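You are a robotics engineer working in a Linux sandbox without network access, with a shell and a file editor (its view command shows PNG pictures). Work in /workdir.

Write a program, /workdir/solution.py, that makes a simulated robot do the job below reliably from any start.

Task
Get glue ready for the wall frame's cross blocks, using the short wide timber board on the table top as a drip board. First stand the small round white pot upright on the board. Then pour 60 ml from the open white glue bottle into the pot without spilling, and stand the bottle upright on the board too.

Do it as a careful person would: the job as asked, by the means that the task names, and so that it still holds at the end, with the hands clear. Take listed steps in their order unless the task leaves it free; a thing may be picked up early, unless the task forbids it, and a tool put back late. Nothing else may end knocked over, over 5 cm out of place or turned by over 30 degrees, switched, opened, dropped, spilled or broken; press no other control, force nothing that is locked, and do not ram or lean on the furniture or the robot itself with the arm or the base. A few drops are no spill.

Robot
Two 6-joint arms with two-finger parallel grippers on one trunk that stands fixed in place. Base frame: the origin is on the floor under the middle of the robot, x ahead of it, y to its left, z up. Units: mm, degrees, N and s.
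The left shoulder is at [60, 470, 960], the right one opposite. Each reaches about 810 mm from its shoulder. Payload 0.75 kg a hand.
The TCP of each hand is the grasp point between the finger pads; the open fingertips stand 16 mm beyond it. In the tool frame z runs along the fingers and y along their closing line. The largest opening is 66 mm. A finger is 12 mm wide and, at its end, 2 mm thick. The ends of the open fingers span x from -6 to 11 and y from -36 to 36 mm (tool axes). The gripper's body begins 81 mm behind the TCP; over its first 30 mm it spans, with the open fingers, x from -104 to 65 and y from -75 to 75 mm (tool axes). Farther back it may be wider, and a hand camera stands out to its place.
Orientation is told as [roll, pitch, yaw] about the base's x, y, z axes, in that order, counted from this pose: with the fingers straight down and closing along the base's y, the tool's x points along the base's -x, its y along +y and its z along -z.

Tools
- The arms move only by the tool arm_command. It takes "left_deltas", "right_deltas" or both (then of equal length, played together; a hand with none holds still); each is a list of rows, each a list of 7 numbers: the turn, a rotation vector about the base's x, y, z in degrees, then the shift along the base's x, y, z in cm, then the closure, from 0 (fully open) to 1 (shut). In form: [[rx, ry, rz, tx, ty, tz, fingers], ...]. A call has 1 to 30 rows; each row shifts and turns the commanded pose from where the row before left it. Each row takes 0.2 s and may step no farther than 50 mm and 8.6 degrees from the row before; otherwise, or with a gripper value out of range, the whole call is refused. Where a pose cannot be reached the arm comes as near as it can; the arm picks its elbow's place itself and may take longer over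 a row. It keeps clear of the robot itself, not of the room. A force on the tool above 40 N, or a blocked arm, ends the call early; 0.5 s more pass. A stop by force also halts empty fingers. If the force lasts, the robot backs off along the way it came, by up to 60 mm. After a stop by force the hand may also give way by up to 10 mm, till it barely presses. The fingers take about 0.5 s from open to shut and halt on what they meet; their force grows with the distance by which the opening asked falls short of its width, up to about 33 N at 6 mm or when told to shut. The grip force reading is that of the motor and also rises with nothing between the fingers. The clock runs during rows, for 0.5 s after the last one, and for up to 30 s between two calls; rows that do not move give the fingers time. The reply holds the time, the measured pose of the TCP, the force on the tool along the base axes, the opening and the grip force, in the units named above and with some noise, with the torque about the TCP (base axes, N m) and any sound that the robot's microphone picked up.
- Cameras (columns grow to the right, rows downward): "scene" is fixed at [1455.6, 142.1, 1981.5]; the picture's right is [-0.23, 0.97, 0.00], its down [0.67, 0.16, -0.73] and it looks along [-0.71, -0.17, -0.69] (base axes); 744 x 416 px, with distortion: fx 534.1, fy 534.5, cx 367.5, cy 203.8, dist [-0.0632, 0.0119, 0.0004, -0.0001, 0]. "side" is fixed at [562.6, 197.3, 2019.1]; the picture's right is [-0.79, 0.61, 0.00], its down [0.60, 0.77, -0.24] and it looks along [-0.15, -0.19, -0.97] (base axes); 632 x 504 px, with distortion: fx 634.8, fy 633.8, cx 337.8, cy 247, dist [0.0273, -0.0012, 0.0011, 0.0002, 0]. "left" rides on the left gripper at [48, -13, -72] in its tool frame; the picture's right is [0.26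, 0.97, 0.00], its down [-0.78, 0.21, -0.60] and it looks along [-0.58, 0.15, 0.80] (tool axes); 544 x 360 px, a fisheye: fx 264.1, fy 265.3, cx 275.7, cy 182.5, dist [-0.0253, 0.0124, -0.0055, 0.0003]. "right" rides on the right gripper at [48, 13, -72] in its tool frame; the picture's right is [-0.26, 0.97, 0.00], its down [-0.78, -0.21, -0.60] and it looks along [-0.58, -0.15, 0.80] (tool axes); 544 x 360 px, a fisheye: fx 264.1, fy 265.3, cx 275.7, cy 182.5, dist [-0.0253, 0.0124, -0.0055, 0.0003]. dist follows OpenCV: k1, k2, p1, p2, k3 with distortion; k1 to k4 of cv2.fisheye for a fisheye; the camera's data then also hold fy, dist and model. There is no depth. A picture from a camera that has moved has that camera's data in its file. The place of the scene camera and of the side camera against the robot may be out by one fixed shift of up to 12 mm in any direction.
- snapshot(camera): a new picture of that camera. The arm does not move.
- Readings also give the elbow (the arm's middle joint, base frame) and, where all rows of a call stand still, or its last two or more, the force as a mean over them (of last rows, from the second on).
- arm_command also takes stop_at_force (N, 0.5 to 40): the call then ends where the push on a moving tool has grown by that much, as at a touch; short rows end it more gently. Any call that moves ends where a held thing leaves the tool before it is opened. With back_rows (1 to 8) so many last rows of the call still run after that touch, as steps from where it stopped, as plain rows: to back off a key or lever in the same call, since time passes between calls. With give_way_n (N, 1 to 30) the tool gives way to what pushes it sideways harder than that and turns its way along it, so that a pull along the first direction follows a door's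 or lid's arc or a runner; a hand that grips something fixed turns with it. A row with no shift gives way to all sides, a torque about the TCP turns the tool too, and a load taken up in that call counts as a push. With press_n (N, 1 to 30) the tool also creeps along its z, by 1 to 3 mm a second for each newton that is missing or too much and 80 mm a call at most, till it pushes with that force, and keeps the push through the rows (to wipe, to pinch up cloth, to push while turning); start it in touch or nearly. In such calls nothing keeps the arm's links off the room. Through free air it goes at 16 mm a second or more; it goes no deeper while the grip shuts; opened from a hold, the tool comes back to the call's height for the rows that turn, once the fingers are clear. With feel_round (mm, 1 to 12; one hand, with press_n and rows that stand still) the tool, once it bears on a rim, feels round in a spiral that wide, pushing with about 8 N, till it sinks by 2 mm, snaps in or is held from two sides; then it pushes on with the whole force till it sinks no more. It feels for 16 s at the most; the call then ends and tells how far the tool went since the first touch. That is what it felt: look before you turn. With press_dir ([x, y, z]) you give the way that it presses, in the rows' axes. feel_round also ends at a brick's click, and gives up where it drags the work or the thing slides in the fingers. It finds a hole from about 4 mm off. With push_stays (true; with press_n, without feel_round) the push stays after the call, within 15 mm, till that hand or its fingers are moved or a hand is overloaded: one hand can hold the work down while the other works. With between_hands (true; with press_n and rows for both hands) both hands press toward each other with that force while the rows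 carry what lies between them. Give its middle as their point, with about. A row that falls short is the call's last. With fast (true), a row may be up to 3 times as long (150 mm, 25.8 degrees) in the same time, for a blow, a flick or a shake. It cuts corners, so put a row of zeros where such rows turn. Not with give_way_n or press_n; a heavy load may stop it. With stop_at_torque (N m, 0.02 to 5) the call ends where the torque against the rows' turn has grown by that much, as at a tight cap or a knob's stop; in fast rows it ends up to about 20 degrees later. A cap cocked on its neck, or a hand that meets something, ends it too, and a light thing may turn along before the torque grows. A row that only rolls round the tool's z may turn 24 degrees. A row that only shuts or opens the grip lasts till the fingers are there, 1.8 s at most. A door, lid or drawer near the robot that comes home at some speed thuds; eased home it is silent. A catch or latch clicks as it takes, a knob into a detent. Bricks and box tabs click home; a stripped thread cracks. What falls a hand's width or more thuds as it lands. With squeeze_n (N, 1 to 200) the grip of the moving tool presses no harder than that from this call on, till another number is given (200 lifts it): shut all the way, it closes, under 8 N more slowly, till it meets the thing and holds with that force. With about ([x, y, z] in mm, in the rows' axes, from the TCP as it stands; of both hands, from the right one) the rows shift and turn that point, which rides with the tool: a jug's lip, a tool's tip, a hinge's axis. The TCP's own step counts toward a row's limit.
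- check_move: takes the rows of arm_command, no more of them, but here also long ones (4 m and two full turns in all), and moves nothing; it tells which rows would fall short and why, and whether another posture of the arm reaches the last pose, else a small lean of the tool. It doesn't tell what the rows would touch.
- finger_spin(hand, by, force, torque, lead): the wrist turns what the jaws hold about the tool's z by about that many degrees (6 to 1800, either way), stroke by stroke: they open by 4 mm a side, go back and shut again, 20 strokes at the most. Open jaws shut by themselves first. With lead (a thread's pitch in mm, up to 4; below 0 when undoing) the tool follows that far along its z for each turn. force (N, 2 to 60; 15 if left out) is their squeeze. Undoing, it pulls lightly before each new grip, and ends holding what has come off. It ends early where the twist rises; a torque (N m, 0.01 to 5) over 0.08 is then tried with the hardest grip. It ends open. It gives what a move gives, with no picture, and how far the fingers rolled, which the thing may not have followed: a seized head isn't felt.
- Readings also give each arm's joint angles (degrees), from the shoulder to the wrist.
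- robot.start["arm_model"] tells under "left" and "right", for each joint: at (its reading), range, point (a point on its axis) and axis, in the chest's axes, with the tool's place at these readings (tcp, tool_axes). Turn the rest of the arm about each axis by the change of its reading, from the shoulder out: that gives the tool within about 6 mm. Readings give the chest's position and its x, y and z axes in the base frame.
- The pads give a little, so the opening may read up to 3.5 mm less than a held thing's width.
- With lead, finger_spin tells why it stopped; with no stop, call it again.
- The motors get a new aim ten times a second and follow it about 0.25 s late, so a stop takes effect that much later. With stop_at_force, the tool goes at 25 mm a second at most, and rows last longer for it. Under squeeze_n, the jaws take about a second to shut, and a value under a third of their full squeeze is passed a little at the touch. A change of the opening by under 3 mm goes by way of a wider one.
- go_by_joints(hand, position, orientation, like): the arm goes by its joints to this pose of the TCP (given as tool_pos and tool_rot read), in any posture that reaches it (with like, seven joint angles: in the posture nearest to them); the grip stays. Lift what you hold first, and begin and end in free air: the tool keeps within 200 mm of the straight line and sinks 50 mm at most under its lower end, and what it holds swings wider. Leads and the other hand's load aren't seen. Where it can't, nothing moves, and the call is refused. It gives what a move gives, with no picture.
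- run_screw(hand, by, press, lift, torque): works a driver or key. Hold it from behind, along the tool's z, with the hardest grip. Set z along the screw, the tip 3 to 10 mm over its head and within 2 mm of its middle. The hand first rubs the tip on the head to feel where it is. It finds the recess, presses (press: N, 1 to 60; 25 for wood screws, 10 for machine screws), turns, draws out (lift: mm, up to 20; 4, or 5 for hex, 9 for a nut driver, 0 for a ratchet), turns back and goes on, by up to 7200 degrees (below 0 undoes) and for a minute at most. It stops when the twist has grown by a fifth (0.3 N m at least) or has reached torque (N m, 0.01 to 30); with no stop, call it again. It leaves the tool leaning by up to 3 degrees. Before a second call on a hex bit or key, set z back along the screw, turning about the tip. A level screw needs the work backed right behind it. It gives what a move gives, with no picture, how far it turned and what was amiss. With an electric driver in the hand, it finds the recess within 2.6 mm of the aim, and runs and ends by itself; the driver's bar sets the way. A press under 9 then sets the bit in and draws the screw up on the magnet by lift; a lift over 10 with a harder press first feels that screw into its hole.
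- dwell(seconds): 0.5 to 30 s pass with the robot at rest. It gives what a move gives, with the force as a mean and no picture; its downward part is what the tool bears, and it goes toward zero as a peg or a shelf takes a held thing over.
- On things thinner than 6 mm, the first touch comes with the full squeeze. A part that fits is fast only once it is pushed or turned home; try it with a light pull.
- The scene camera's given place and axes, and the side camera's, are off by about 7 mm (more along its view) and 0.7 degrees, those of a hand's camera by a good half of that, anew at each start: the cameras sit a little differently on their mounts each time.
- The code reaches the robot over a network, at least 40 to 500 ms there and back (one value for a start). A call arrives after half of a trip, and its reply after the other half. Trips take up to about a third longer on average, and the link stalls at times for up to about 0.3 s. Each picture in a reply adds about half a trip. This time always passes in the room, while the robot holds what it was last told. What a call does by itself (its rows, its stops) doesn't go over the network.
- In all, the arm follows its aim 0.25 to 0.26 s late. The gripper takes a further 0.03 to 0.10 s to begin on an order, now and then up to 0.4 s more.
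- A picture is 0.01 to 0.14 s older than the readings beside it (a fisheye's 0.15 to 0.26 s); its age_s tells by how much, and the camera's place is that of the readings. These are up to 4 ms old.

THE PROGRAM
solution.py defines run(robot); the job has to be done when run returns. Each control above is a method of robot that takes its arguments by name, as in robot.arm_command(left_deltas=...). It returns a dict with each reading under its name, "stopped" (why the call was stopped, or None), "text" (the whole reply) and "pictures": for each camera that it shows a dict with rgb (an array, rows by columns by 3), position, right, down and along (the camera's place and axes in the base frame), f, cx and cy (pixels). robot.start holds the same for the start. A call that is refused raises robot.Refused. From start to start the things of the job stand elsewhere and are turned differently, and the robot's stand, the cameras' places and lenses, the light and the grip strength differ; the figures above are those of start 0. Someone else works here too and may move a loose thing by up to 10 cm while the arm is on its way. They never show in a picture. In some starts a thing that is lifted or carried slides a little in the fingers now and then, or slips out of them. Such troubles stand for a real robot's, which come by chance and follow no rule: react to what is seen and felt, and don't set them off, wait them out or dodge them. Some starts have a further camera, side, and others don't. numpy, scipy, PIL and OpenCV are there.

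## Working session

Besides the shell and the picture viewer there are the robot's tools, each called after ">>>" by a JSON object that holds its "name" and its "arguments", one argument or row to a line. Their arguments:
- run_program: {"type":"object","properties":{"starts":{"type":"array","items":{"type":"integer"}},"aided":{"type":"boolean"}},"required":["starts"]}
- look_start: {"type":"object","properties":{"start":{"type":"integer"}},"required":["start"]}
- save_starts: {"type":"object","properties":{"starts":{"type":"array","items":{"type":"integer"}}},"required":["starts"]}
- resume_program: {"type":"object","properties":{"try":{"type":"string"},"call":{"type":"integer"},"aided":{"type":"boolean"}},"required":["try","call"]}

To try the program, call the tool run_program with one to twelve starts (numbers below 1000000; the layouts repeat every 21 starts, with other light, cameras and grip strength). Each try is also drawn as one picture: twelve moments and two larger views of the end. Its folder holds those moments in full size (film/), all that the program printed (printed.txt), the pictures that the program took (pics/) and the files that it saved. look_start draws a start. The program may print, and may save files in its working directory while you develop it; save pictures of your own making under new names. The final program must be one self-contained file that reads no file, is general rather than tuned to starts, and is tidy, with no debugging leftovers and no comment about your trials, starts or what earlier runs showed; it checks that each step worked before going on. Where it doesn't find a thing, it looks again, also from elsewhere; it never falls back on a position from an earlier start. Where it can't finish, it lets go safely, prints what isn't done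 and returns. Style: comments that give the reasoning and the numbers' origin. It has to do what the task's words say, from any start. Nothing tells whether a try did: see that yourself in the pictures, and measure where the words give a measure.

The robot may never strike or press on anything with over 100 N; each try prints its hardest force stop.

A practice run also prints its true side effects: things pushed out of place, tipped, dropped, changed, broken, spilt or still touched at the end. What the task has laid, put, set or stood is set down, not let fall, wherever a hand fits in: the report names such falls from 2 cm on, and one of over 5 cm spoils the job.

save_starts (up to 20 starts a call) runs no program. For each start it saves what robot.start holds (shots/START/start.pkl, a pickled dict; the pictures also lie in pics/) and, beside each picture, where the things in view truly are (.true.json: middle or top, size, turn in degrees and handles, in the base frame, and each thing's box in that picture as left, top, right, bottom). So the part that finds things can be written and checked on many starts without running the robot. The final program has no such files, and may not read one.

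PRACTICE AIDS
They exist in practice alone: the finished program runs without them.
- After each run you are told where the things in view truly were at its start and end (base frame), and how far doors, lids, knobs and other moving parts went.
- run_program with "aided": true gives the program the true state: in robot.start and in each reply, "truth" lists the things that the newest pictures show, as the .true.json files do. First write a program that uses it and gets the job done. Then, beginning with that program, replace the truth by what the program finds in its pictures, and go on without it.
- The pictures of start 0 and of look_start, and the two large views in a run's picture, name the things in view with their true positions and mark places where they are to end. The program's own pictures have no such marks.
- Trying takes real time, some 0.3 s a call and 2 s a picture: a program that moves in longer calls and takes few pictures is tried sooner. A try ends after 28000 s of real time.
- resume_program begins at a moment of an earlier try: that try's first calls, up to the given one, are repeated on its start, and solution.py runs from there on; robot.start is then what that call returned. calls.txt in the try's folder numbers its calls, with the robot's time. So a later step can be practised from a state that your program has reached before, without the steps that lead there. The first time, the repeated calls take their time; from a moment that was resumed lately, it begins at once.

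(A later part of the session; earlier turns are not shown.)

```bash
cd /workdir; cat dev/src/a_head.py dev/src/c_arm.py
```

```text
"""Stand the pot on the drip board, pour 60 ml of glue into it, stand the bottle beside it.

The fixed cameras tell roughly where things are; the hand cameras then fit each thing's outline from close by.
The right hand carries the pot by its rim and afterwards holds its camera over it, while the left hand tips the
bottle in small steps until the glue's edge on the pot's wall shows 60 ml.

Lengths are in mm, angles in degrees. A pose is a pair (point, rotation matrix) in the base frame.
"""
import itertools
import math
from collections import namedtuple

import cv2
import numpy as np
from scipy.spatial.transform import Rotation

UP = np.array([0.0, 0.0, 1.0])
FLAT = np.array([1.0, 1.0, 0.0])
BENCH_Z = 900.0
DOSE_ML = 60.0

# Sizes of the things, measured in close pictures of them.
BOARD_SIZE = np.array([270.0, 140.0, 38.0])
POT_HEIGHT, POT_RIM, POT_FOOT, POT_WALL = 45.0, 42.0, 36.2, 1.4
POT_FLOOR, POT_FLOOR_RADIUS = 2.0, 33.4     # inside
BOTTLE_HALF = np.array([32.0, 22.5])        # half axes of the oval body
NECK_HALF = np.array([15.0, 10.6])          # half axes of the oval neck
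SHOULDER_Z, NECK_Z, MOUTH_Z = 120.0, 148.0, 168.0
COLLAR_RADIUS, COLLAR_Z = 17.0, 150.0       # the round dark collar under the thread


class Trouble(Exception):
    """A step did not work; it may be tried again."""


# ---------------------------------------------------------------- geometry

def norm(v):
    return np.linalg.norm(v, axis=-1)


def unit(v):
    return v / norm(v)[..., None]


def turn(rotvec):
    """Rotation matrix of a rotation vector, or a stack of them."""
    rotvec = np.asarray(rotvec, float)
    return Rotation.from_rotvec(rotvec.reshape(-1, 3), degrees=True).as_matrix().reshape(rotvec.shape + (3,))


def turn_of(R):
    return Rotation.from_matrix(R).as_rotvec(degrees=True)


def turn_between(a, b):
    """Rotation vector of the least turn from one unit vector to another."""
    axis = np.cross(a, b)
    return np.degrees(np.arctan2(norm(axis), a @ b)) * axis / (norm(axis) + 1e-9)


def about_z(angle):
    return turn(np.multiply.outer(angle, UP))


def about_y(angle):
    return turn(np.multiply.outer(angle, [0.0, 1.0, 0.0]))


def bearing(v):
    return np.degrees(np.arctan2(v[..., 1], v[..., 0]))


def heading(azimuth):
    return about_z(azimuth)[..., 0]


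def wrap(angle, period=360.0):
    return (angle + period / 2) % period - period / 2


def lean(axis):
    """Angle of a unit vector from the vertical."""
    return np.degrees(np.arccos(np.clip(axis[..., 2], -1.0, 1.0)))


def tool_axes(azimuth, down, roll=0.0):
    """Fingers toward azimuth and so many degrees under level; at roll 0 they close level, camera underneath."""
    return about_z(azimuth) @ about_y(np.add(down, 90.0)) @ about_z(roll)


def azimuth_of(R):
    """The way that a tool faces, from its closing line: that also holds with the fingers straight down."""
    return bearing(R[:, 1]) - 90


def over(value, limit, scale):
    """Cost that is nil up to a limit and reaches 1 at limit + scale; a negative scale makes it a lower limit."""
    return np.maximum((value - limit) / scale, 0.0) ** 2


def grid(*axes):
    """Every combination of the given values, as one flat array per axis."""
    return [a.ravel().astype(float) for a in np.meshgrid(*axes, indexing="ij")]


# ---------------------------------------------------------------- the arms

# From the robot's arm model. Joints here are: azimuth, lean of the upper arm, bend of the elbow (0 is straight),
# and the wrist's swivel, bend and roll.
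UPPER_ARM, FOREARM, WRIST_TO_TCP, ELBOW_OFFSET = 305.7, 300.0, 200.0, 11.25
# From shoulder to wrist. Near the full 606 mm the joints' friction reads as a great force on the tool and stops the arm.
EASY_STRETCH, FAR_STRETCH, LAST_STRETCH = 555.0, 588.0, 598.0
FULL_OPENING = 66.0
CRUISE_Z = BENCH_Z + 270        # the gripper's body hangs up to 100 mm under the TCP, and the bottle is 168 tall
# A joint that reverses stays put until its command has crossed a band of friction. These widths are a little under
# those measured, so that making up for them does not overshoot.
FRICTION_BAND = np.array([0.3, 2.1, 1.0, 0.7, 0.7, 0.7])
FINGERS_DOWN = np.diag([-1.0, 1.0, -1.0])       # the pose from which the readings count the tool's turn

Held = namedtuple("Held", "thing foot axes")     # the thing's pose is in the tool's frame


class Arm:
    """One arm and its gripper, moved along straight lines with the joints' friction made up for.

    The hand truly lies up to 30 mm and 7 degrees from where it is read. What the pictures show of that is kept in
    error, which shifts the whole arm, and in tilt, which holds for its camera until it moves again.
    """

    def __init__(self, robot, side):
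        self.robot, self.side = robot, side
        self.inward = 1 if side == "right" else -1      # the way to turn toward the robot's middle
        self.shoulder = np.array(robot.start["chest position"]) + [60.0, -470.0 * self.inward, 0.0]
        self.error = np.zeros(3)
        self.read(robot.start)
        self.command = self.joints.copy()
        self.in_band = np.zeros(6)      # where each command lies in its friction band, from -1 to 1
        self.closure = 0.0
        self.held = None

    # Kinematics. All of these take stacks of poses as well.

    def pose_at(self, q):
        upper, fore = np.radians(q[..., 1]), np.radians(q[..., 1] + q[..., 2])
        out = UPPER_ARM * np.sin(upper) + FOREARM * np.sin(fore)
        up = UPPER_ARM * np.cos(upper) + FOREARM * np.cos(fore)
        R = about_z(q[..., 0]) @ about_y(q[..., 1] + q[..., 2]) @ about_z(q[..., 3]) @ about_y(q[..., 4]) @ about_z(q[..., 5])
        return self.shoulder + heading(q[..., 0]) * out[..., None] + UP * up[..., None] + WRIST_TO_TCP * R[..., 2], R

    def wrist(self, p, R):
        return p - WRIST_TO_TCP * R[..., 2] - self.shoulder

    def arm_joints(self, p, R):
        w = self.wrist(p, R)
        bend = np.arccos(np.clip((norm(w)**2 - UPPER_ARM**2 - FOREARM**2) / (2 * UPPER_ARM * FOREARM), -1.0, 1.0))
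        sag = np.arctan2(FOREARM * np.sin(bend), UPPER_ARM + FOREARM * np.cos(bend))
        return np.stack([bearing(w), lean(unit(w)) - np.degrees(sag), np.degrees(bend)], -1)

    def solve(self, p, R, swivel):
        """The joints for a pose. Of the wrist's two postures, the one whose swivel is nearer to the given one."""
        q = self.arm_joints(p, R)
        M = np.swapaxes(about_z(q[..., 0]) @ about_y(q[..., 1] + q[..., 2]), -1, -2) @ R
        way = np.where(np.abs(wrap(bearing(M[..., 2]) - swivel)) <= 90, 1.0, -1.0)[..., None]
        wrist = [bearing(way * M[..., 2]), way[..., 0] * lean(M[..., 2]), bearing(way * M[..., 2, :] * [-1, 1, 0])]
        return np.concatenate([q, np.stack(wrist, -1)], -1)

    def radial(self, p):
        return bearing(p - self.shoulder)

    def strain(self, p, R, swivel):
        """Cost of a pose for the arm; about 1 is still harmless."""
        q, stretch = self.solve(p, R, swivel), norm(self.wrist(p, R))
        swivel, bend, roll = np.moveaxis(np.abs(q[..., 3:]), -1, 0)
        # With the wrist stretched, a small turn of the tool can ask half a turn of its joints.
        return (over(stretch, EASY_STRETCH, 20) + over(stretch, FAR_STRETCH, 2.5) + over(stretch, 260, -30)
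                + over(q[..., 1], 72, 4) + over(swivel, 150, 10) + over(bend, 90, 8) + over(bend, 15, -3) + over(roll, 160, 5))

    # Readings and commands.

    def read(self, reply):
        self.p = reply[self.side + "_tool_pos"] + self.error
        self.tilt, self.levelled = np.eye(3), False
        self.R = Rotation.from_euler("xyz", reply[self.side + "_tool_rot"], degrees=True).as_matrix() @ FINGERS_DOWN
        self.width = reply[self.side + "_gripper_width"]
        # The pose tells the arm's joints more finely than their readings do, but not those of a stretched wrist.
        wrist = np.array(reply[self.side + "_joint angles"][4:]) * [self.inward, 1, self.inward]
        self.joints = np.append(self.arm_joints(self.p, self.R), wrist)

    def correct(self, shift):
        self.error, self.shoulder, self.p = self.error + shift, self.shoulder + shift, self.p + shift

    def settle(self, reply, command):
        """Take in the reply to a command. Tells whether the arm got to its end."""
        lag = self.command - self.joints
        before = self.joints  # DEV
        self.read(reply)
        done = not reply["stopped"] and "out of reach" not in reply["text"]
        if done:
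            self.in_band = np.clip(self.in_band + 2 * (command - self.joints - lag) / FRICTION_BAND, -1, 1)
            self.command = command
        else:       # the rest of the command is dropped
            note("STOP", self.side, reply["stopped"], self.p, reply[self.side + "_contact_force"], self.joints)  # DEV
            self.command, self.in_band = self.joints.copy(), np.zeros(6)
        trace("play", self.side, before, self.joints, self.command, self.in_band, reply, bool(self.held))  # DEV
        if self.held and self.width < self.held.thing.grip_widths[0]:
            name, self.held = self.held.thing.name, None
            raise Trouble(f"the {name} slipped out of the fingers")
        return done

    def play(self, commands):
        """Run through joint commands as rows of arm_command."""
        commands = np.vstack([self.command, commands])
        p, R = self.pose_at(commands)
        # A row may step 50 mm and 8.6 degrees.
        size = np.maximum(norm(np.diff(p, axis=0)) / 45, norm(turn_of(R[1:] @ np.swapaxes(R[:-1], 1, 2))) / 8)
        steps = [np.linspace(a, b, max(math.ceil(n), 1) + 1)[1:] for a, b, n in zip(commands, commands[1:], size)]
        commands = np.vstack([self.command, *steps])
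        for first in range(0, len(commands) - 1, 30):
            part = commands[first:first + 31]
            p, R = self.pose_at(part)
            rows = np.column_stack([turn_of(R[1:] @ np.swapaxes(R[:-1], 1, 2)), np.diff(p, axis=0) / 10,
                                    np.full(len(part) - 1, self.closure)])
            if not self.settle(self.robot.arm_command(**{self.side + "_deltas": rows.tolist()}), part[-1]):
                return False
        return True

    def hop(self, command):
        """Go to a joint command by the joints. Unlike rows this passes a stretched wrist, and it sets the command anew."""
        p, R = self.pose_at(command)
        like = np.insert(command + [0, -ELBOW_OFFSET, ELBOW_OFFSET, 0, 0, 0], 2, 0.0)
        like[::2] *= self.inward
        rpy = Rotation.from_matrix(R @ FINGERS_DOWN).as_euler("xyz", degrees=True)
        try:
            reply = self.robot.go_by_joints(hand=self.side, position=(p - self.error).tolist(), orientation=rpy.tolist(),
                                            like=like.tolist())
        except self.robot.Refused:      # it finds no way near the end of the arm's reach; rows come as near as they can
            note("hop refused", self.joints, command)  # DEV
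            return self.play([command])
        return self.settle(reply, command)

    def follow(self, path):
        """Lead the joints along a path. Each one that reverses gets its command led across its friction band."""
        commands, in_band, last = [], self.in_band, self.joints
        for q in path:
            # The command crosses by four times the wanted move, so that a tiny move cannot throw a joint far.
            in_band, last = np.clip(in_band + 8 * (q - last) / FRICTION_BAND, -1, 1), q
            commands.append(self.command + q - self.joints + (in_band - self.in_band) * FRICTION_BAND / 2)
        bends = np.array([self.command[4]] + [command[4] for command in commands])
        stretched = (np.minimum(np.abs(bends[1:]), np.abs(bends[:-1])) < 6) | (bends[1:] * bends[:-1] < 0)
        for by_joints, group in itertools.groupby(zip(stretched, commands), key=lambda pair: pair[0]):
            part = [command for _, command in group]
            if not (self.hop(part[-1]) if by_joints else self.play(part)):
                return False
        return True

    def path_to(self, p, R, swivel, speed):
        """Joints that take the TCP along a straight line, easing in and out, while the wrist's joints turn evenly."""
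        goal = self.solve(p, R, swivel)
        if np.any(np.abs(goal[3:] - [0, 10.5, 0]) > [174, 114.5, 174]) or norm(self.wrist(p, R)) > 602:      # the joints' ranges
            raise Trouble(f"the {self.side} arm cannot reach the place")
        # A row takes 0.2 s. At 100 mm/s the joints turn by up to 6 degrees a row.
        rows = max(norm(p - self.p) / 0.2, np.abs(goal - self.joints).max() / 0.06) / speed
        t = np.linspace(0, 1, math.ceil(rows) + 2)[1:, None]
        share = (t + t * t * (3 - 2 * t)) / 2
        path = self.joints + share * (goal - self.joints)
        for _ in range(10):
            path[:, :3] += 0.6 * (self.arm_joints(self.p + share * (p - self.p), self.pose_at(path)[1]) - path[:, :3])
        return path

    def move(self, p, R, swivel=None, speed=90.0, within=8.0):
        """Go to a pose at about speed (mm/s), and correct until the reading is within so many mm of it."""
        stops = 0
        for _ in range(5):
            if not self.follow(self.path_to(p, R, self.joints[3] if swivel is None else swivel, speed)):
                stops, speed = stops + 1, speed * 0.6       # the joints' friction alone can cause a stop now and then
                if stops == 3:
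                    raise Trouble(f"something stops the {self.side} arm")
            elif norm(p - self.p) < within and norm(turn_of(R @ self.R.T)) < max(within / 2, 2):
                return
            elif np.abs(self.command - self.joints).max() > 6:      # twice what friction and load explain
                self.play([self.joints])
                raise Trouble(f"the {self.side} hand has run into something")
        note("miss", self.side, p - self.p, turn_of(R @ self.R.T))  # DEV
        if norm(p - self.p) > within + 10:
            raise Trouble(f"the {self.side} arm does not get to its place")

    def shift(self, by, **options):
        self.move(self.p + by, self.R, **options)

    def drawn_in(self, p, R, stretch):
        """p, drawn level toward the shoulder until the arm is stretched no more than that."""
        while norm(self.wrist(p, R)) > stretch and norm(self.wrist(p, R) * FLAT) > 50:
            p = p - 2 * unit(self.wrist(p, R) * FLAT)
        return p

    def travel(self, p, R, swivel, within=8.0):
        """Take the empty hand to a pose by way of the cruising height, where it does all its turning."""
        if norm(p - self.p) > 70 or norm(turn_of(R @ self.R.T)) > 30:
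            self.correct(-self.error)       # in another posture the error is another
            if self.p[2] < CRUISE_Z - 30:
                self.move(self.drawn_in(self.p * FLAT + CRUISE_Z * UP, self.R, EASY_STRETCH), self.R, speed=140, within=30)
            if p[2] < CRUISE_Z - 10:
                self.move(self.drawn_in(p * FLAT + CRUISE_Z * UP, R, EASY_STRETCH), R, swivel, speed=140, within=30)
        self.move(p, R, swivel, speed=120, within=within)

    def park(self):
        """Fingers down, in front of the own shoulder and short of the bench."""
        self.travel(self.shoulder + [240.0, 0.0, 210.0], tool_axes(0.0, 90.0), 0.0, within=30)

    def roll(self, angle, per_row):
        """Turn the last joint alone, so that the others stay where friction holds them."""
        steps = np.linspace(0, angle, math.ceil(abs(angle) / per_row) + 1)[1:]
        return self.follow(self.joints + np.outer(steps, np.eye(6)[5]))

    def tipping(self):
        """How far the tool is rolled to its right about its fingers, from closing level with the camera underneath."""
        return np.degrees(np.arctan2(self.R[2, 1], -self.R[2, 0]))

    def rise(self, by):
        """Go up by that much, and as little back as the arm's reach allows."""
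        self.move(self.drawn_in(self.p + by * UP, self.R, FAR_STRETCH), self.R, speed=60, within=12)

    def open_to(self, width):
        """Set the fingers and give them time to get there."""
        self.closure, self.held = 1 - width / FULL_OPENING, None
        self.play([self.command] * 2)

    def view(self):
        return View(self.robot.snapshot(camera=self.side)["pictures"][self.side], self)

    # Holding a thing.

    def grip(self, thing, foot, axes):
        """Shut on a thing that has this pose in the tool's frame."""
        self.open_to(0)
        note("width", self.width)  # DEV
        if not thing.grip_widths[0] < self.width < thing.grip_widths[1]:
            raise Trouble(f"the fingers did not close on the {thing.name}")
        self.held = Held(thing, foot, axes)

    def carried(self):
        """The pose of the held thing."""
        return self.p + self.R @ self.held.foot, self.R @ self.held.axes

    def carry(self, foot, R, swivel=None, **options):
        """Bring the held thing's foot to a point, or as near as the arm reaches, with the tool at R."""
        self.move(self.drawn_in(foot - R @ self.held.foot, R, LAST_STRETCH), R, swivel, **options)

    def touch_down(self, gap):
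        """Lower the held thing, which hangs about gap over its support, until the hand stops sinking."""
        line, R, lowest = self.p.copy(), self.R, self.p[2] - gap - 25
        self.move(line - UP * max(gap - 14, 4), R, speed=50)
        stalls, free_lag = 0, self.command - self.joints
        while stalls < 2:
            z = self.p[2]
            if z < lowest:
                raise Trouble(f"there is nothing under the {self.held.thing.name} to stand it on")
            line[2] = z - 5
            if not self.follow([self.solve(line, R, self.joints[3])]):
                break
            stalls = stalls + 1 if z - self.p[2] < 1.5 else 0
            if z - self.p[2] > 3.5:
                free_lag = self.command - self.joints
            trace("sink", self.p[2] - lowest - 25, self.command - self.joints)  # DEV
        note("touch at", self.p[2] - lowest - 25, self.command - self.joints - free_lag)  # DEV
        # Take back the push that has built up, or the hand would drop as it lets go.
        self.play([self.joints + free_lag])
```

```bash
cd /workdir; cat dev/src/d_plan.py
```

```text
# ---------------------------------------------------------------- planning

# The gripper's body as given, and the wrist behind it, as points in the tool's frame.
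HAND = np.vstack([np.stack(grid(np.linspace(-104, 65, 7), np.linspace(-75, 75, 7), (-81, -111)), -1),
                  oval(45.0, -160.0, 8), oval(45.0, -200.0, 8)])
BODY_GRIP_Z = 96.0      # high on the bottle's straight part: the hand's body then clears bench and board
HOVER = 28.0            # things are carried this far over the board: heights are read up to 20 mm off
# Wrist postures. The bottle's arm keeps its wrist hinged sideways, which leaves the last joint room to pour.
HINGED_DOWN, HINGED_SIDEWAYS = 0.0, 70.0


def crowding(p, R, places):
    """Cost of the hand's body coming within 20 mm of the bench or of the boxes round the things at places."""
    points = p[..., None, :] + HAND @ np.swapaxes(R, -1, -2)
    gap = points[..., 2] - BENCH_Z
    for thing, foot, axes in places:
        gap = np.minimum(gap, np.max(np.abs((points - foot) @ axes) - thing.solid.max(0), -1))
    return over(gap.min(-1), 20, -6)


def board_margin(board, points):
    """How far inside the board's edges the points lie."""
    foot, axes = board
    return np.min(BOARD_SIZE[:2] / 2 - np.abs((points - foot) @ axes)[..., :2], -1)


def board_spots(board, radius):
    """Places on the board for a foot of that radius, and what it costs to be near an edge there."""
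    foot, axes = board
    spots = foot + np.stack(grid(np.arange(-105, 106, 7.5), np.arange(-30, 31, 7.5), [BOARD_SIZE[2]]), -1) @ axes.T
    spare = board_margin(board, spots) - radius
    keep = spare >= 9       # things are set down to within about that much
    return spots[keep], over(spare[keep], 33, -12) + over(spare[keep], 15, -4)


def nearness(distance):
    """Cost of the bottle standing so far from the pot. They would touch at 65 to 74 mm, as the oval is turned."""
    return over(distance, 120, -22) + over(distance, 90, -4)


def choose_pot_spot(board, pot_arm, bottle_arm, places):
    """A place that both arms reach and that leaves room for the bottle.

    With level fingers an arm reaches 715 mm from its shoulder with ease and 772 mm at its far stretch. Pouring needs
    a reserve, since the tipped bottle's weight draws the hand short.
    """
    def level_reach(points, reserve):
        distance = norm((points - bottle_arm.shoulder) * FLAT)
        return over(distance, 715, 25) + over(distance + reserve, 772, 4)

    spots, cost = board_spots(board, POT_FOOT)
    others, other_cost = board_spots(board, BOTTLE_HALF.mean())
    cost += over(norm((spots - pot_arm.shoulder) * FLAT), 680, 22) + level_reach(spots, 10)
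    cost += sum(over(norm((spots - foot) * FLAT), 100, -6) for _, foot, _ in places)
    cost += np.min(other_cost + level_reach(others, 0) + nearness(norm(spots[:, None] - others)), 1)
    return spots[np.argmin(cost + norm(spots - board[0]) / 1000)]


def upright_axes(held, azimuth, slant=0.0):
    """The tool's axes that face azimuth and hold a thing upright, however it sits in the fingers; then raised by slant."""
    R = tool_axes(0.0, 0.0)
    R = turn(turn_between(R @ held.axes[:, 2], UP)) @ R
    return about_z(azimuth) @ about_y(-slant) @ about_z(-azimuth_of(R)) @ R


def plan_landing(arm, held, spots, spot_cost, places):
    """Cost, spot and tool's axes for standing a held thing on the best of spots.

    To reach far, the fingers are raised by a slant: the thing then lands on the edge of its foot and settles.
    The bottle would topple from 28 degrees, the squat pot from 60.
    """
    swivel, easy_turn, easy_slant = (HINGED_DOWN, 0, 10.0) if held.thing is POT else (HINGED_SIDEWAYS, 20, 3.5)
    plans = []
    for turned, slant in zip(*grid(np.arange(-36, 37, 6), np.arange(0, 2.6, 0.5) * easy_slant)):
        R = upright_axes(held, arm.radial(spots) + turned, slant)
        p = spots - R @ held.foot
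        cost = spot_cost + arm.strain(p + HOVER * UP, R, swivel)
        cost += ((turned - easy_turn) / 40)**2 + (slant / easy_slant)**2
        best = np.argsort(cost)[:12]        # the hand's room is costly to work out
        cost = cost[best] + crowding(p[best], R[best], places)
        plans.append((cost.min(), spots[best[cost.argmin()]], R[best[cost.argmin()]]))
    return min(plans, key=lambda plan: plan[0])


def plan_bottle_landing(arm, held, board, pot_foot, places, hovering_at=None):
    spots, cost = board_spots(board, BOTTLE_HALF.mean())
    cost += nearness(norm((spots - pot_foot) * FLAT))
    if hovering_at is not None:     # among spots that are as good, stay
        cost += np.minimum(norm((spots - hovering_at) * FLAT), 20) / 40
    return plan_landing(arm, held, spots, cost, places)


def rim_grip(foot, azimuth, down, side):
    """The pose that pinches the pot's wall on its left (side 1) or right (-1), one finger inside and one outside."""
    # The fingers widen toward the hand, and the flatter they lie the sooner their lower edge meets the rim behind
    # the pinch. So they go in a little ahead of the pot's middle, and less deep when flat.
    z = POT_HEIGHT + np.interp(down, [30, 45, 55], [3, -2, -7])
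    p = foot + UP * z + heading(azimuth + 90 * side) * (POT_RIM - 2.5) + heading(azimuth) * 6
    return p, turn(-7 * side * heading(azimuth)) @ tool_axes(azimuth, down)       # the wall flares by 7 degrees


def plan_pot_grip(arm, foot, spot, places):
    """Azimuth, pitch and side of a pinch that also suits standing the pot on spot. Steep is safe, flat reaches far."""
    turns, plans = np.arange(-40.0, 41, 5), []
    for down, side in itertools.product(range(30, 66, 5), (-1, 1)):
        p, R = rim_grip(foot, arm.radial(foot) + turns, down, side)
        cost = arm.strain(p, R, HINGED_DOWN) + crowding(p, R, places) + (turns / 40)**2
        held = Held(POT, (foot - p[0]) @ R[0], R[0].T)
        cost += plan_landing(arm, held, spot[None], 0.0, places)[0] + over(down, 62, -15) + over(down, 55, -3.5)
        plans.append((cost.min(), arm.radial(foot) + turns[cost.argmin()], down, side))
    return min(plans)[1:]


def pour_pose(rim, held, azimuth, down, roll):
    """The tool's pose at a roll, for the bottle as it is held.

    Drips fall straight down and a full stream lands 20 mm ahead, so the mouth stays 10 mm short of the middle
    of the rim. It comes down as the bottle tips, at the rate that a pure roll gives, to 36 mm over the rim.
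    """
    R = tool_axes(azimuth, down, roll)
    along = R @ held.axes[:, 2]
    foot_clear = MOUTH_Z * along[..., 2] + BOTTLE_HALF[1] * norm(along * FLAT) + 22 - POT_HEIGHT
    height = np.maximum(36 + 1.15 * np.maximum(93 - lean(along), 0), foot_clear)
    mouth = rim - 10 * unit(along * FLAT) + UP * height[..., None]
    return mouth - MOUTH_Z * along - R @ held.foot, R


def plan_pour(arm, held, pot_foot, places):
    """Cost, azimuth and pitch of the tool for pouring. The tool points left of the pot and tips to its right."""
    grip_down = lean(upright_axes(held, 0.0)[:, 2]) - 90
    turns, down = grid(np.arange(10, 51, 5), np.arange(5, 31, 5))
    azimuth, cost = arm.radial(pot_foot) + turns, ((down - grip_down) / 15)**2 + ((turns - 28) / 20)**2
    for roll in (70.0, 100.0):
        p, R = pour_pose(pot_foot + UP * POT_HEIGHT, held, azimuth, down, roll)
        cost += (arm.strain(p, R, HINGED_SIDEWAYS) + crowding(p, R, places)) / 2
    return cost.min(), azimuth[cost.argmin()], down[cost.argmin()]


def plan_bottle_grip(arm, bottle, board, pot_foot, places):
    """Azimuth and pitch for gripping the bottle across its narrow way, with a view to pouring and standing it."""
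    foot, axes = bottle
    end, skew = grid((0, 180), np.arange(-35, 36, 5))
    azimuth, plans = bearing(axes[:, 0]) + end + skew, []
    for down in (5.0, 10.0, 15.0, 20.0, 25.0):
        p, R = foot + UP * BODY_GRIP_Z, tool_axes(azimuth, down)
        # Skewed by 35 degrees the bottle is 52 mm wide, which still leaves 7 mm beside each finger.
        cost = (skew / 18)**2 + over(down, 20, -12) + over(down, 20, 8)
        for back in (0, 55, 110):
            pose = p - heading(azimuth) * back, R
            cost += (arm.strain(*pose, HINGED_SIDEWAYS) + crowding(*pose, places)) / 2
        in_tool = tool_axes(0.0, down).T
        held = Held(BOTTLE, -BODY_GRIP_Z * in_tool[:, 2], in_tool)
        cost += plan_pour(arm, held, pot_foot, places)[0] + plan_bottle_landing(arm, held, board, pot_foot, places)[0]
        plans.append((cost.min(), azimuth[cost.argmin()], down))
    note("plan bottle", np.array(min(plans)))  # DEV
    return min(plans)[1:]


def plan_overlook(arm, target, out, up, off):
    """A pose, rolled over so that the camera is on top, that looks down on target from out mm away and up mm higher.

    The tool points inward of the target: that gives the wrist room for the half turn and leaves room for the other hand.
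    """
    turns, = grid(np.arange(10, 46, 5))
    azimuth = arm.radial(target) + arm.inward * turns
    # The picture spans from the tool's own direction to 76 degrees off it, and the fingertips show at 28. At off 32
    # the target shows between them; a wide thing needs the clear field over them.
    R = tool_axes(azimuth, np.degrees(np.arctan2(up, out)) - off, 180.0)
    p = target - heading(azimuth) * out + UP * up - R @ [48.0, 0.0, -72.0]
    best = np.argmin(arm.strain(p, R, 60.0 * arm.inward) + ((turns - 25) / 15)**2)
    return p[best], R[best], 60.0 * arm.inward
```

```bash
cd /workdir; cat dev/src/e_job.py
```

```text
# ---------------------------------------------------------------- the job

# Search merit and fit quality: true finds score about 0.3 to 0.5 in both, look-alikes 0.2 at most.
GOOD_MERIT, GOOD_FIT = 0.14, 0.22
BOARD_Z = BENCH_Z + BOARD_SIZE[2]
ML_PER_DEGREE = 13.0    # near level, the glue's surface in the bottle is 150 by 64 mm and swings about the lip
ENOUGH_ML = DOSE_ML - 2
SAFE_ROLL = 62.0        # even a nearly full bottle would not run before about 68 degrees


class Job:
    def __init__(self, robot):
        self.robot = robot
        self.right, self.left = Arm(robot, "right"), Arm(robot, "left")
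        self.cameras = [camera for camera in ("scene", "side") if camera in robot.start["pictures"]]
        self.at = {}            # the poses of the standing things, by name
        self.refuted = {}       # the places where a close look has just found nothing, by name
        self.origin = {}        # for each arm, the joints with which it had lifted its thing, and by how much
        self.volume = 0.0
        self.undone = ["the pot is not on the board", "the glue is not poured", "the bottle is not on the board"]

    def places(self, *things):
        return [(thing, *self.at[thing.name]) for thing in things if thing.name in self.at]

    def support(self, thing, foot):
        """The height at which a thing stands whose foot is seen there. Near the board's edge the height seen decides."""
        if thing is BOARD or board_margin(self.at["board"], foot) + (foot[2] - (BENCH_Z + BOARD_Z) / 2) / 2 < 0:
            return BENCH_Z
        return BOARD_Z

    # Looking.

    def sightings(self, view, thing, centre, span, last):
        """Good finds of a thing round centre or on the board, as (merit, Fit). Those near its last pose count more."""
        areas = [(centre * FLAT + UP * BENCH_Z, span)]
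        if thing is not BOARD and norm((self.at["board"][0] - centre) * FLAT) < max(span) + BOARD_SIZE[0] / 2:
            areas.append((self.at["board"][0] * FLAT + UP * BOARD_Z, (144, 144)))
        others = [foot for other, foot, _ in self.places(POT, BOTTLE) if thing is not other and thing is not BOARD]
        found = []
        for middle, half in areas:
            guesses = [last] if last and last[0][2] == middle[2] else []
            for merit, f in search(view, thing, middle, half, guesses):
                if guesses and norm((f.foot - last[0]) * FLAT) < 40:     # there, a good contour is proof enough
                    merit = max(1.5 * merit, f.quality * GOOD_MERIT / GOOD_FIT)
                free = all(norm((f.foot - other) * FLAT) > 55 for other in others)
                if merit > GOOD_MERIT and free and self.support(thing, f.foot) == middle[2]:
                    found.append((merit, f))
        return found

    def locate(self, views, thing, last):
        """Find a thing anywhere in reach: in the fixed cameras' views, or else with the free hands' cameras."""
        found = [entry for view in views for entry in self.sightings(view, thing, np.array([580.0, 0, 0]), (288, 624), last)]
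        if thing.name in self.refuted:
            place = self.refuted.pop(thing.name)
            found = [entry for entry in found if norm((entry[1].foot - place) * FLAT) > 40]
        for arm, y in ((self.right, -150), (self.left, 150), (self.right, -400), (self.left, 400)):
            if not found and not arm.held:
                centre = np.array([580.0, y, BENCH_Z])
                arm.travel(*plan_overlook(arm, centre, 200, 360, 22), within=30)
                found = self.sightings(arm.view(), thing, centre, (240, 240), last)
                arm.park()
        if not found:
            raise Trouble(f"the {thing.name} is nowhere to be seen")
        best = max(found, key=lambda entry: entry[0])[1]
        foot = np.mean([f.foot for _, f in found if norm(f.foot - best.foot) < 25], 0)
        self.at[thing.name] = foot * FLAT + UP * self.support(thing, best.foot), best.axes
        note("located", thing.name, self.at[thing.name][0] - true(thing)[0], [round(float(m), 2) for m, _ in found])  # DEV

    def survey(self):
        """Find everything that is not in a hand, afresh."""
        views = [View(self.robot.snapshot(camera=camera)["pictures"][camera]) for camera in self.cameras]
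        before, self.at = self.at, {}
        for thing, in_hand in ((BOARD, None), (POT, self.right.held), (BOTTLE, self.left.held)):
            if not in_hand:
                self.locate(views, thing, before.get(thing.name))

    def level(self, view, thing, f, z):
        """Take in the fit of a standing thing in a hand's view.

        Such a thing is upright and at a known height, so its tilt and height in the view are the hand's errors. So are
        the first 25 mm of its shift, unless the hand has been levelled already; the rest is a move of the thing.
        """
        arm = view.arm
        shift = (self.at[thing.name][0] - f.foot) * FLAT
        shift *= 0 if arm.levelled else 25 / max(norm(shift), 25)
        self.at[thing.name] = (f.foot + shift) * FLAT + z * UP, f.axes
        arm.correct(self.at[thing.name][0] - f.foot)
        arm.tilt, arm.levelled = arm.tilt @ f.tilt, True
        view.place_camera()

    def inspect(self, arm, thing):
        """Look down on a thing with a hand's camera, following it if it has been moved. Gives the levelled view."""
        for _ in range(3):
            foot, axes = self.at[thing.name]
            # From high enough to clear the bottle. The board's picture also takes in a bottle that hangs over it.
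            height, out, up = (80, 250, 260) if thing is BOARD else (thing.solid[:, 2].max() / 2, 165, 250)
            arm.travel(*plan_overlook(arm, foot + UP * height, out, up, 31), within=20)
            view = arm.view()
            found = self.sightings(view, thing, foot, (144, 144), (foot, axes))
            if not found:
                self.refuted[thing.name] = foot
                break
            f = max(found, key=lambda entry: entry[0])[1]
            judge("inspect %s" % [round(float(m), 2) for m, _ in found], thing, view, f)  # DEV
            z = self.support(thing, f.foot)
            if norm(f.foot - foot) < 60:
                self.level(view, thing, f, z)
                return view
            self.at[thing.name] = f.foot * FLAT + z * UP, f.axes
        raise Trouble(f"the {thing.name} cannot be made out from close by")

    def update(self, view, thing):
        """Follow up a standing thing in a hand's view, and level the view by it."""
        foot, axes = self.at[thing.name]
        f = track(view, thing, foot, axes, (15, 15, 1.5, 0.4, 0.4, 6) if view.arm.levelled else (15, 15, 10, 4, 4, 6))
        judge("update", thing, view, f)  # DEV
        if f.quality < GOOD_FIT:
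            raise Trouble(f"the {thing.name} is not where it was")
        self.level(view, thing, f, foot[2])

    def update_on_board(self, view, thing):
        """Correct and give the pose of a thing that stands on the board, from a view that is levelled by the board."""
        f = track(view, thing, *self.at[thing.name], (15, 15, 8, 2, 2, 8))
        judge("on board", thing, view, f)  # DEV
        if f.quality < GOOD_FIT:
            raise Trouble(f"the {thing.name} is not where it was")
        ray = shown(view, f)[0] - view.eye      # where the line of sight to its foot meets the board
        self.at[thing.name] = (view.eye + ray * (BOARD_Z - view.eye[2]) / ray[2]) * FLAT + BOARD_Z * UP, f.axes
        return self.at[thing.name]

    def confirm(self, arm, thing):
        """A last look before the fingers go round a thing. So close, only a part of it shows: enough to tell if it is gone."""
        view = arm.view()
        f = track(view, thing, *self.at[thing.name], (15, 15, 5, 4, 4, 6))
        judge("confirm", thing, view, f)  # DEV
        if f.quality < 0.7 * GOOD_FIT or norm((f.foot - self.at[thing.name][0]) * FLAT) > 14:
            raise Trouble(f"the {thing.name} is not where it was")

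    @staticmethod
    def update_held(view, arm):
        """Correct the pose of a held thing from the other hand's levelled view. Tells whether it was seen."""
        held, pivot = arm.held, arm.p
        foot, axes = arm.carried()
        # A thing can swing about the fingers' closing line, so if it is not found at once it is sought swung too.
        for swing in (0, 15, -15, 30, -30):
            swung = turn(swing * arm.R[:, 1])
            start = pivot + swung @ (foot - pivot)
            tried = track(view, held.thing, start, swung @ axes, (12, 12, 10, 5, 5, 8), pivot)
            if not swing or tried.quality > f.quality + 0.03:
                f, shift, in_tool = tried, tried.tilt @ (tried.foot - start), arm.R.T @ tried.tilt @ swung
            if f.quality > 1.25 * GOOD_FIT:
                break
        judge("held %d" % swing, held.thing, view, f, pivot)  # DEV
        if f.quality < GOOD_FIT:
            return False
        arm.held = Held(held.thing, in_tool @ arm.R @ held.foot, arm.R.T @ f.tilt @ f.axes)
        arm.correct(shift)
        return True

    def stands_on_board(self, thing, view=None):
        """Whether a thing stands upright with its whole foot on the board, in a view that is levelled by the board."""
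        if thing.name not in self.at or self.at[thing.name][0][2] != BOARD_Z:
            return False
        foot, axes = self.update_on_board(view or self.inspect(self.right, BOARD), thing)
        spare = board_margin(self.at["board"], foot + thing.solid[thing.solid[:, 2] == 0] @ axes.T).min()
        note("STANDS", thing.name, "spare", spare, "true margin", board_margin((true(BOARD)[0], about_z(true(BOARD)[1])), true(thing)[0]))  # DEV
        return spare > -3       # the fits are good to about that much

    # Taking up and setting down.

    def take_up(self, arm, thing, foot, axes):
        """Shut on a thing that has this pose in the tool's frame, and lift it to the carrying height."""
        arm.grip(thing, foot, axes)
        rise = BOARD_Z + HOVER - self.at.pop(thing.name)[0][2]
        self.origin[arm] = arm.joints, 0.0
        arm.rise(rise)
        self.origin[arm] = arm.joints, rise

    def carry_back(self, arm):
        """Bring the held thing over the place where it came from, which is known to be clear."""
        joints, _ = self.origin[arm]
        arm.move(*arm.pose_at(joints), joints[3], speed=60)

    def put_back(self, arm):
        self.carry_back(arm)
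        arm.touch_down(self.origin[arm][1])
        self.let_go(arm)

    def let_go(self, arm):
        """Open, and leave the way that the fingers came: up from the pot's rim, back from the bottle."""
        if arm is self.right:
            arm.open_to(14)     # a leaning pot slides gently down between the fingers
            arm.open_to(36)     # wider, and the inner finger would meet the wall as the pot narrows
            arm.rise(45)
        else:
            arm.open_to(FULL_OPENING)
            arm.shift(-75 * heading(azimuth_of(arm.R)) + 10 * UP, speed=60, within=15)
        arm.closure = 0.0

    def set_down(self, arm, watcher, plan):
        """Stand the held thing on the board; plan() gives the landing as things stand at the moment.

        The other hand's camera sees thing and board together, so that neither arm's error matters.
        """
        thing, seen = arm.held.thing, False
        for _ in range(5):
            _, spot, R = plan()
            note("set_down", spot + HOVER * UP - arm.carried()[0], "lean", lean(arm.carried()[1][:, 2]), true(thing)[2], "slant", lean(R @ arm.held.axes[:, 2]), "error", arm.error, "margin", board_margin(self.at["board"], spot), "stretch", norm(arm.wrist(spot + HOVER * UP - R @ arm.held.foot, R)))  # DEV
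            if seen and norm((spot - arm.carried()[0]) * FLAT) < 6 and lean(arm.R @ R[2]) < 5:
                break
            arm.carry(spot + HOVER * UP, R, HINGED_DOWN if thing is POT else HINGED_SIDEWAYS, speed=80, within=4)
            view = watcher.view()
            self.update(view, BOARD)
            seen = self.update_held(view, arm)
        foot, axes = arm.carried()
        arm.touch_down((foot + thing.solid @ axes.T)[:, 2].min() - BOARD_Z)
        self.at[thing.name] = foot * FLAT + BOARD_Z * UP, about_z(bearing(axes[:, 0]))
        self.let_go(arm)
        view = watcher.view()
        self.update(view, BOARD)
        if not self.stands_on_board(thing, view):
            raise Trouble(f"the {thing.name} stands over the board's edge")

    # The pot.

    def pot_spot(self):
        return choose_pot_spot(self.at["board"], self.right, self.left, self.places(BOTTLE))

    def pick_pot(self):
        arm = self.right
        self.inspect(arm, POT)
        foot = self.at["pot"][0]
        azimuth, down, side = plan_pot_grip(arm, foot, self.pot_spot(), self.places(BOARD, BOTTLE))
        note("plan pot", down, side, azimuth)  # DEV
        # From here the camera, which sits under the tool, sees the whole pot between the fingers.
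        arm.travel(foot - 70 * heading(azimuth) + 85 * UP, tool_axes(azimuth, np.clip(down, 45, 60)), HINGED_DOWN)
        self.update(arm.view(), POT)
        foot, tilt = self.at["pot"][0], arm.tilt
        p, R = rim_grip(foot, azimuth, down, side)
        R = tilt @ R
        arm.closure = 1 - 44 / FULL_OPENING
        arm.move(arm.drawn_in(p + 40 * UP, R, LAST_STRETCH), R, HINGED_DOWN, within=5)
        self.confirm(arm, POT)
        arm.move(p, R, speed=50, within=4)
        arm.view()  # DEV
        self.take_up(arm, POT, (foot - arm.p) @ tilt.T @ arm.R, arm.R.T @ tilt)

    def stand_pot(self):
        if self.left.held:      # its camera is needed
            self.put_back(self.left)
        self.inspect(self.left, BOARD)
        if not self.right.held:
            self.pick_pot()

        def plan():
            return plan_landing(self.right, self.right.held, self.pot_spot()[None], 0.0, self.places(BOARD, BOTTLE))

        self.set_down(self.right, self.left, plan)

    # The bottle.

    def pick_bottle(self):
        arm = self.left
        self.inspect(arm, BOTTLE)
        azimuth, down = plan_bottle_grip(arm, self.at["bottle"], self.at["board"], self.at["pot"][0], self.places(BOARD, POT))
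        R = tool_axes(azimuth, down)
        arm.travel(self.at["bottle"][0] + BODY_GRIP_Z * UP - 110 * heading(azimuth), R, HINGED_SIDEWAYS)
        for back in (60, -2):       # at 60 mm the fingertips are still short of the bottle
            self.update(arm.view(), BOTTLE)
            arm.move(self.at["bottle"][0] + BODY_GRIP_Z * UP - back * heading(azimuth), arm.tilt @ R, speed=50, within=4)
        arm.view()  # DEV
        # The fingers centre the bottle and turn its long axis their way.
        self.take_up(arm, BOTTLE, (self.at["bottle"][0] - arm.p) @ R * [1, 0, 1], R.T @ about_z(azimuth))

    def stand_bottle(self):
        arm = self.left
        if not arm.held:
            self.pick_bottle()

        view = self.inspect(self.right, BOARD)
        self.update_on_board(view, POT)
        if board_margin(self.at["board"], arm.carried()[0]) > -60:      # then it is in the picture
            self.update_held(view, arm)

        def plan():
            return plan_bottle_landing(arm, arm.held, self.at["board"], self.at["pot"][0], self.places(BOARD, POT), arm.carried()[0])

        self.set_down(arm, self.right, plan)

    # The glue.

    def watch_pot(self):
        """The right hand's levelled view of the pot; measures the glue in it."""
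        view = self.right.view()
        self.update(view, POT)
        self.volume = glue_volume(view, self.at["pot"][0])
        return view

    def mouth_offset(self):
        """How far the bottle's mouth is from its place, which is 10 mm short of the pot's middle."""
        foot, axes = self.left.carried()
        return (foot + MOUTH_Z * axes[:, 2] + 10 * unit(axes[:, 2] * FLAT) - self.at["pot"][0]) * FLAT

    def pouring_aim(self):
        return plan_pour(self.left, self.left.held, self.at["pot"][0], self.places(BOARD, POT))[1:]

    def tip_until_it_runs(self):
        """Tip the bottle step by step, keeping its mouth over the pot, until the glue in the pot grows."""
        arm, before, roll, doubts = self.left, self.volume, SAFE_ROLL, 0
        spare = 25      # the loaded arm sags by up to that much unseen
        while True:
            if roll == SAFE_ROLL:
                aim = self.pouring_aim()
            p, R = pour_pose(self.at["pot"][0] + POT_HEIGHT * UP, arm.held, *aim, roll)
            arm.move(arm.drawn_in(p + spare * UP, R, LAST_STRETCH), R, speed=50, within=5)
            seen = self.update_held(self.watch_pot(), arm)
            tilt = lean(arm.carried()[1][:, 2])
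            note("roll", roll, "tilt", tilt, true(BOTTLE)[2], "mouth", self.mouth_offset(), "error", arm.error, "str", norm(arm.wrist(arm.p, arm.R)), "ml", self.volume)  # DEV
            if self.volume > before + (2 if before else 0):
                return
            if seen and norm(self.mouth_offset()) < 12:
                # Near level, a step lets out half a dose at the most.
                roll, doubts = roll + (6.0 if tilt < 72 else DOSE_ML / 2 / ML_PER_DEGREE), 0
            else:
                doubts += 1
            spare = 0 if seen else spare
            if doubts > 3:
                raise Trouble("the bottle's mouth cannot be seen over the pot")
            if roll > 125:
                raise Trouble("no glue comes out of the bottle")

    def dose(self, last):
        """Pour in pulses, beginning with the bottle just running; last is what the pot held before it ran.

        Falling glue heaps up in the pot and hides 5 to 10 ml, so the bottle is tipped back for each measurement.
        A pulse lets out a good half of what stands over the lip; the rest is allowed for in the next one.
        """
        arm = self.left
        depth = arm.tipping()
        for _ in range(16):
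            arm.roll(depth - 9 - arm.tipping(), 5.0)
            self.robot.dwell(seconds=0.8)
            seen = self.update_held(self.watch_pot(), arm)
            missing, gained = DOSE_ML - self.volume, max(self.volume - last, 0)
            note("ML", self.volume, "depth", depth, "mouth", self.mouth_offset())  # DEV
            if self.volume > ENOUGH_ML:
                return
            if seen and norm(self.mouth_offset()) > 15:     # the bottle has slid in the fingers
                arm.shift(-self.mouth_offset(), speed=40, within=4)
            # Never more than 5 ml too much stands over the lip, so even runny glue cannot overshoot by more.
            depth += np.clip((min(1.6 * missing, missing + 5) - 0.8 * gained) / ML_PER_DEGREE, -1.5, 2.3)
            last = self.volume
            arm.roll(depth - arm.tipping(), 2.0)
            note("pulse", arm.tipping(), true(BOTTLE)[2])  # DEV
            self.robot.dwell(seconds=1.5)
        raise Trouble("no more glue comes out of the bottle")

    def pour(self):
        arm = self.left
        if not arm.held:
            self.pick_bottle()
        self.right.travel(*plan_overlook(self.right, self.at["pot"][0] + 50 * UP, 135, 165, 32))
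        self.watch_pot()
        before = self.volume
        if before > ENOUGH_ML:
            return
        azimuth = self.pouring_aim()[0]
        # The foot dips by 15 mm on the way between upright and tipped.
        beside = self.at["pot"][0] + 120 * heading(azimuth + 90) + (HOVER + 20) * UP, upright_axes(arm.held, azimuth)
        arm.carry(*beside, HINGED_SIDEWAYS)
        try:
            self.tip_until_it_runs()
            self.dose(before)
        finally:
            if arm.held:    # stop the glue first, and let the last drip fall into the pot
                arm.roll(min(SAFE_ROLL - arm.tipping(), 0), 6.0)
                arm.carry(*beside, speed=60, within=12)

    # The whole.

    def do_what_is_left(self):
        self.survey()
        if not self.stands_on_board(POT):
            self.stand_pot()
        self.undone = ["the glue is not poured", "the bottle is not on the board"]
        if self.volume <= ENOUGH_ML:
            self.pour()
        self.undone = ["the bottle is not on the board"]
        if not self.stands_on_board(BOTTLE):
            self.stand_bottle()
        self.undone = ["the hands are not clear"]
        self.clear_hands()
        self.undone = ["pot and bottle could not both be seen on the board at the end"]
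        self.survey()
        if any(foot[2] != BOARD_Z for _, foot, _ in self.places(POT, BOTTLE)):
            raise Trouble("something has left the board")

    def clear_hands(self):
        """Take the hands out of the way: a loaded one back over where its load came from, an empty one home."""
        for arm in (self.left, self.right):
            if arm.held:
                self.carry_back(arm)
            else:
                if arm.closure > 0.9 or arm.p[2] < BENCH_Z + 140:
                    self.let_go(arm)
                arm.closure = 0.0
                arm.park()


def run(robot):
    job = Job(robot)
    for attempt in range(7):
        try:
            if attempt:
                job.clear_hands()
            else:       # this makes the commanded poses known
                job.left.hop(job.left.joints)
                job.right.hop(job.right.joints)
            job.do_what_is_left()
            print(f"Done: pot and bottle stand on the board, with {job.volume:.0f} ml of glue in the pot.")
            return
        except Trouble as trouble:
            print(f"Trouble: {trouble}.")
            note("TROUBLE", str(trouble))  # DEV
    for arm in (job.left, job.right):
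        try:
            if arm.held:
                job.put_back(arm)
            arm.park()
        except Trouble as trouble:
            print(f"Trouble: {trouble}.")
    print("Not done:", "; ".join(job.undone) + ".")
```

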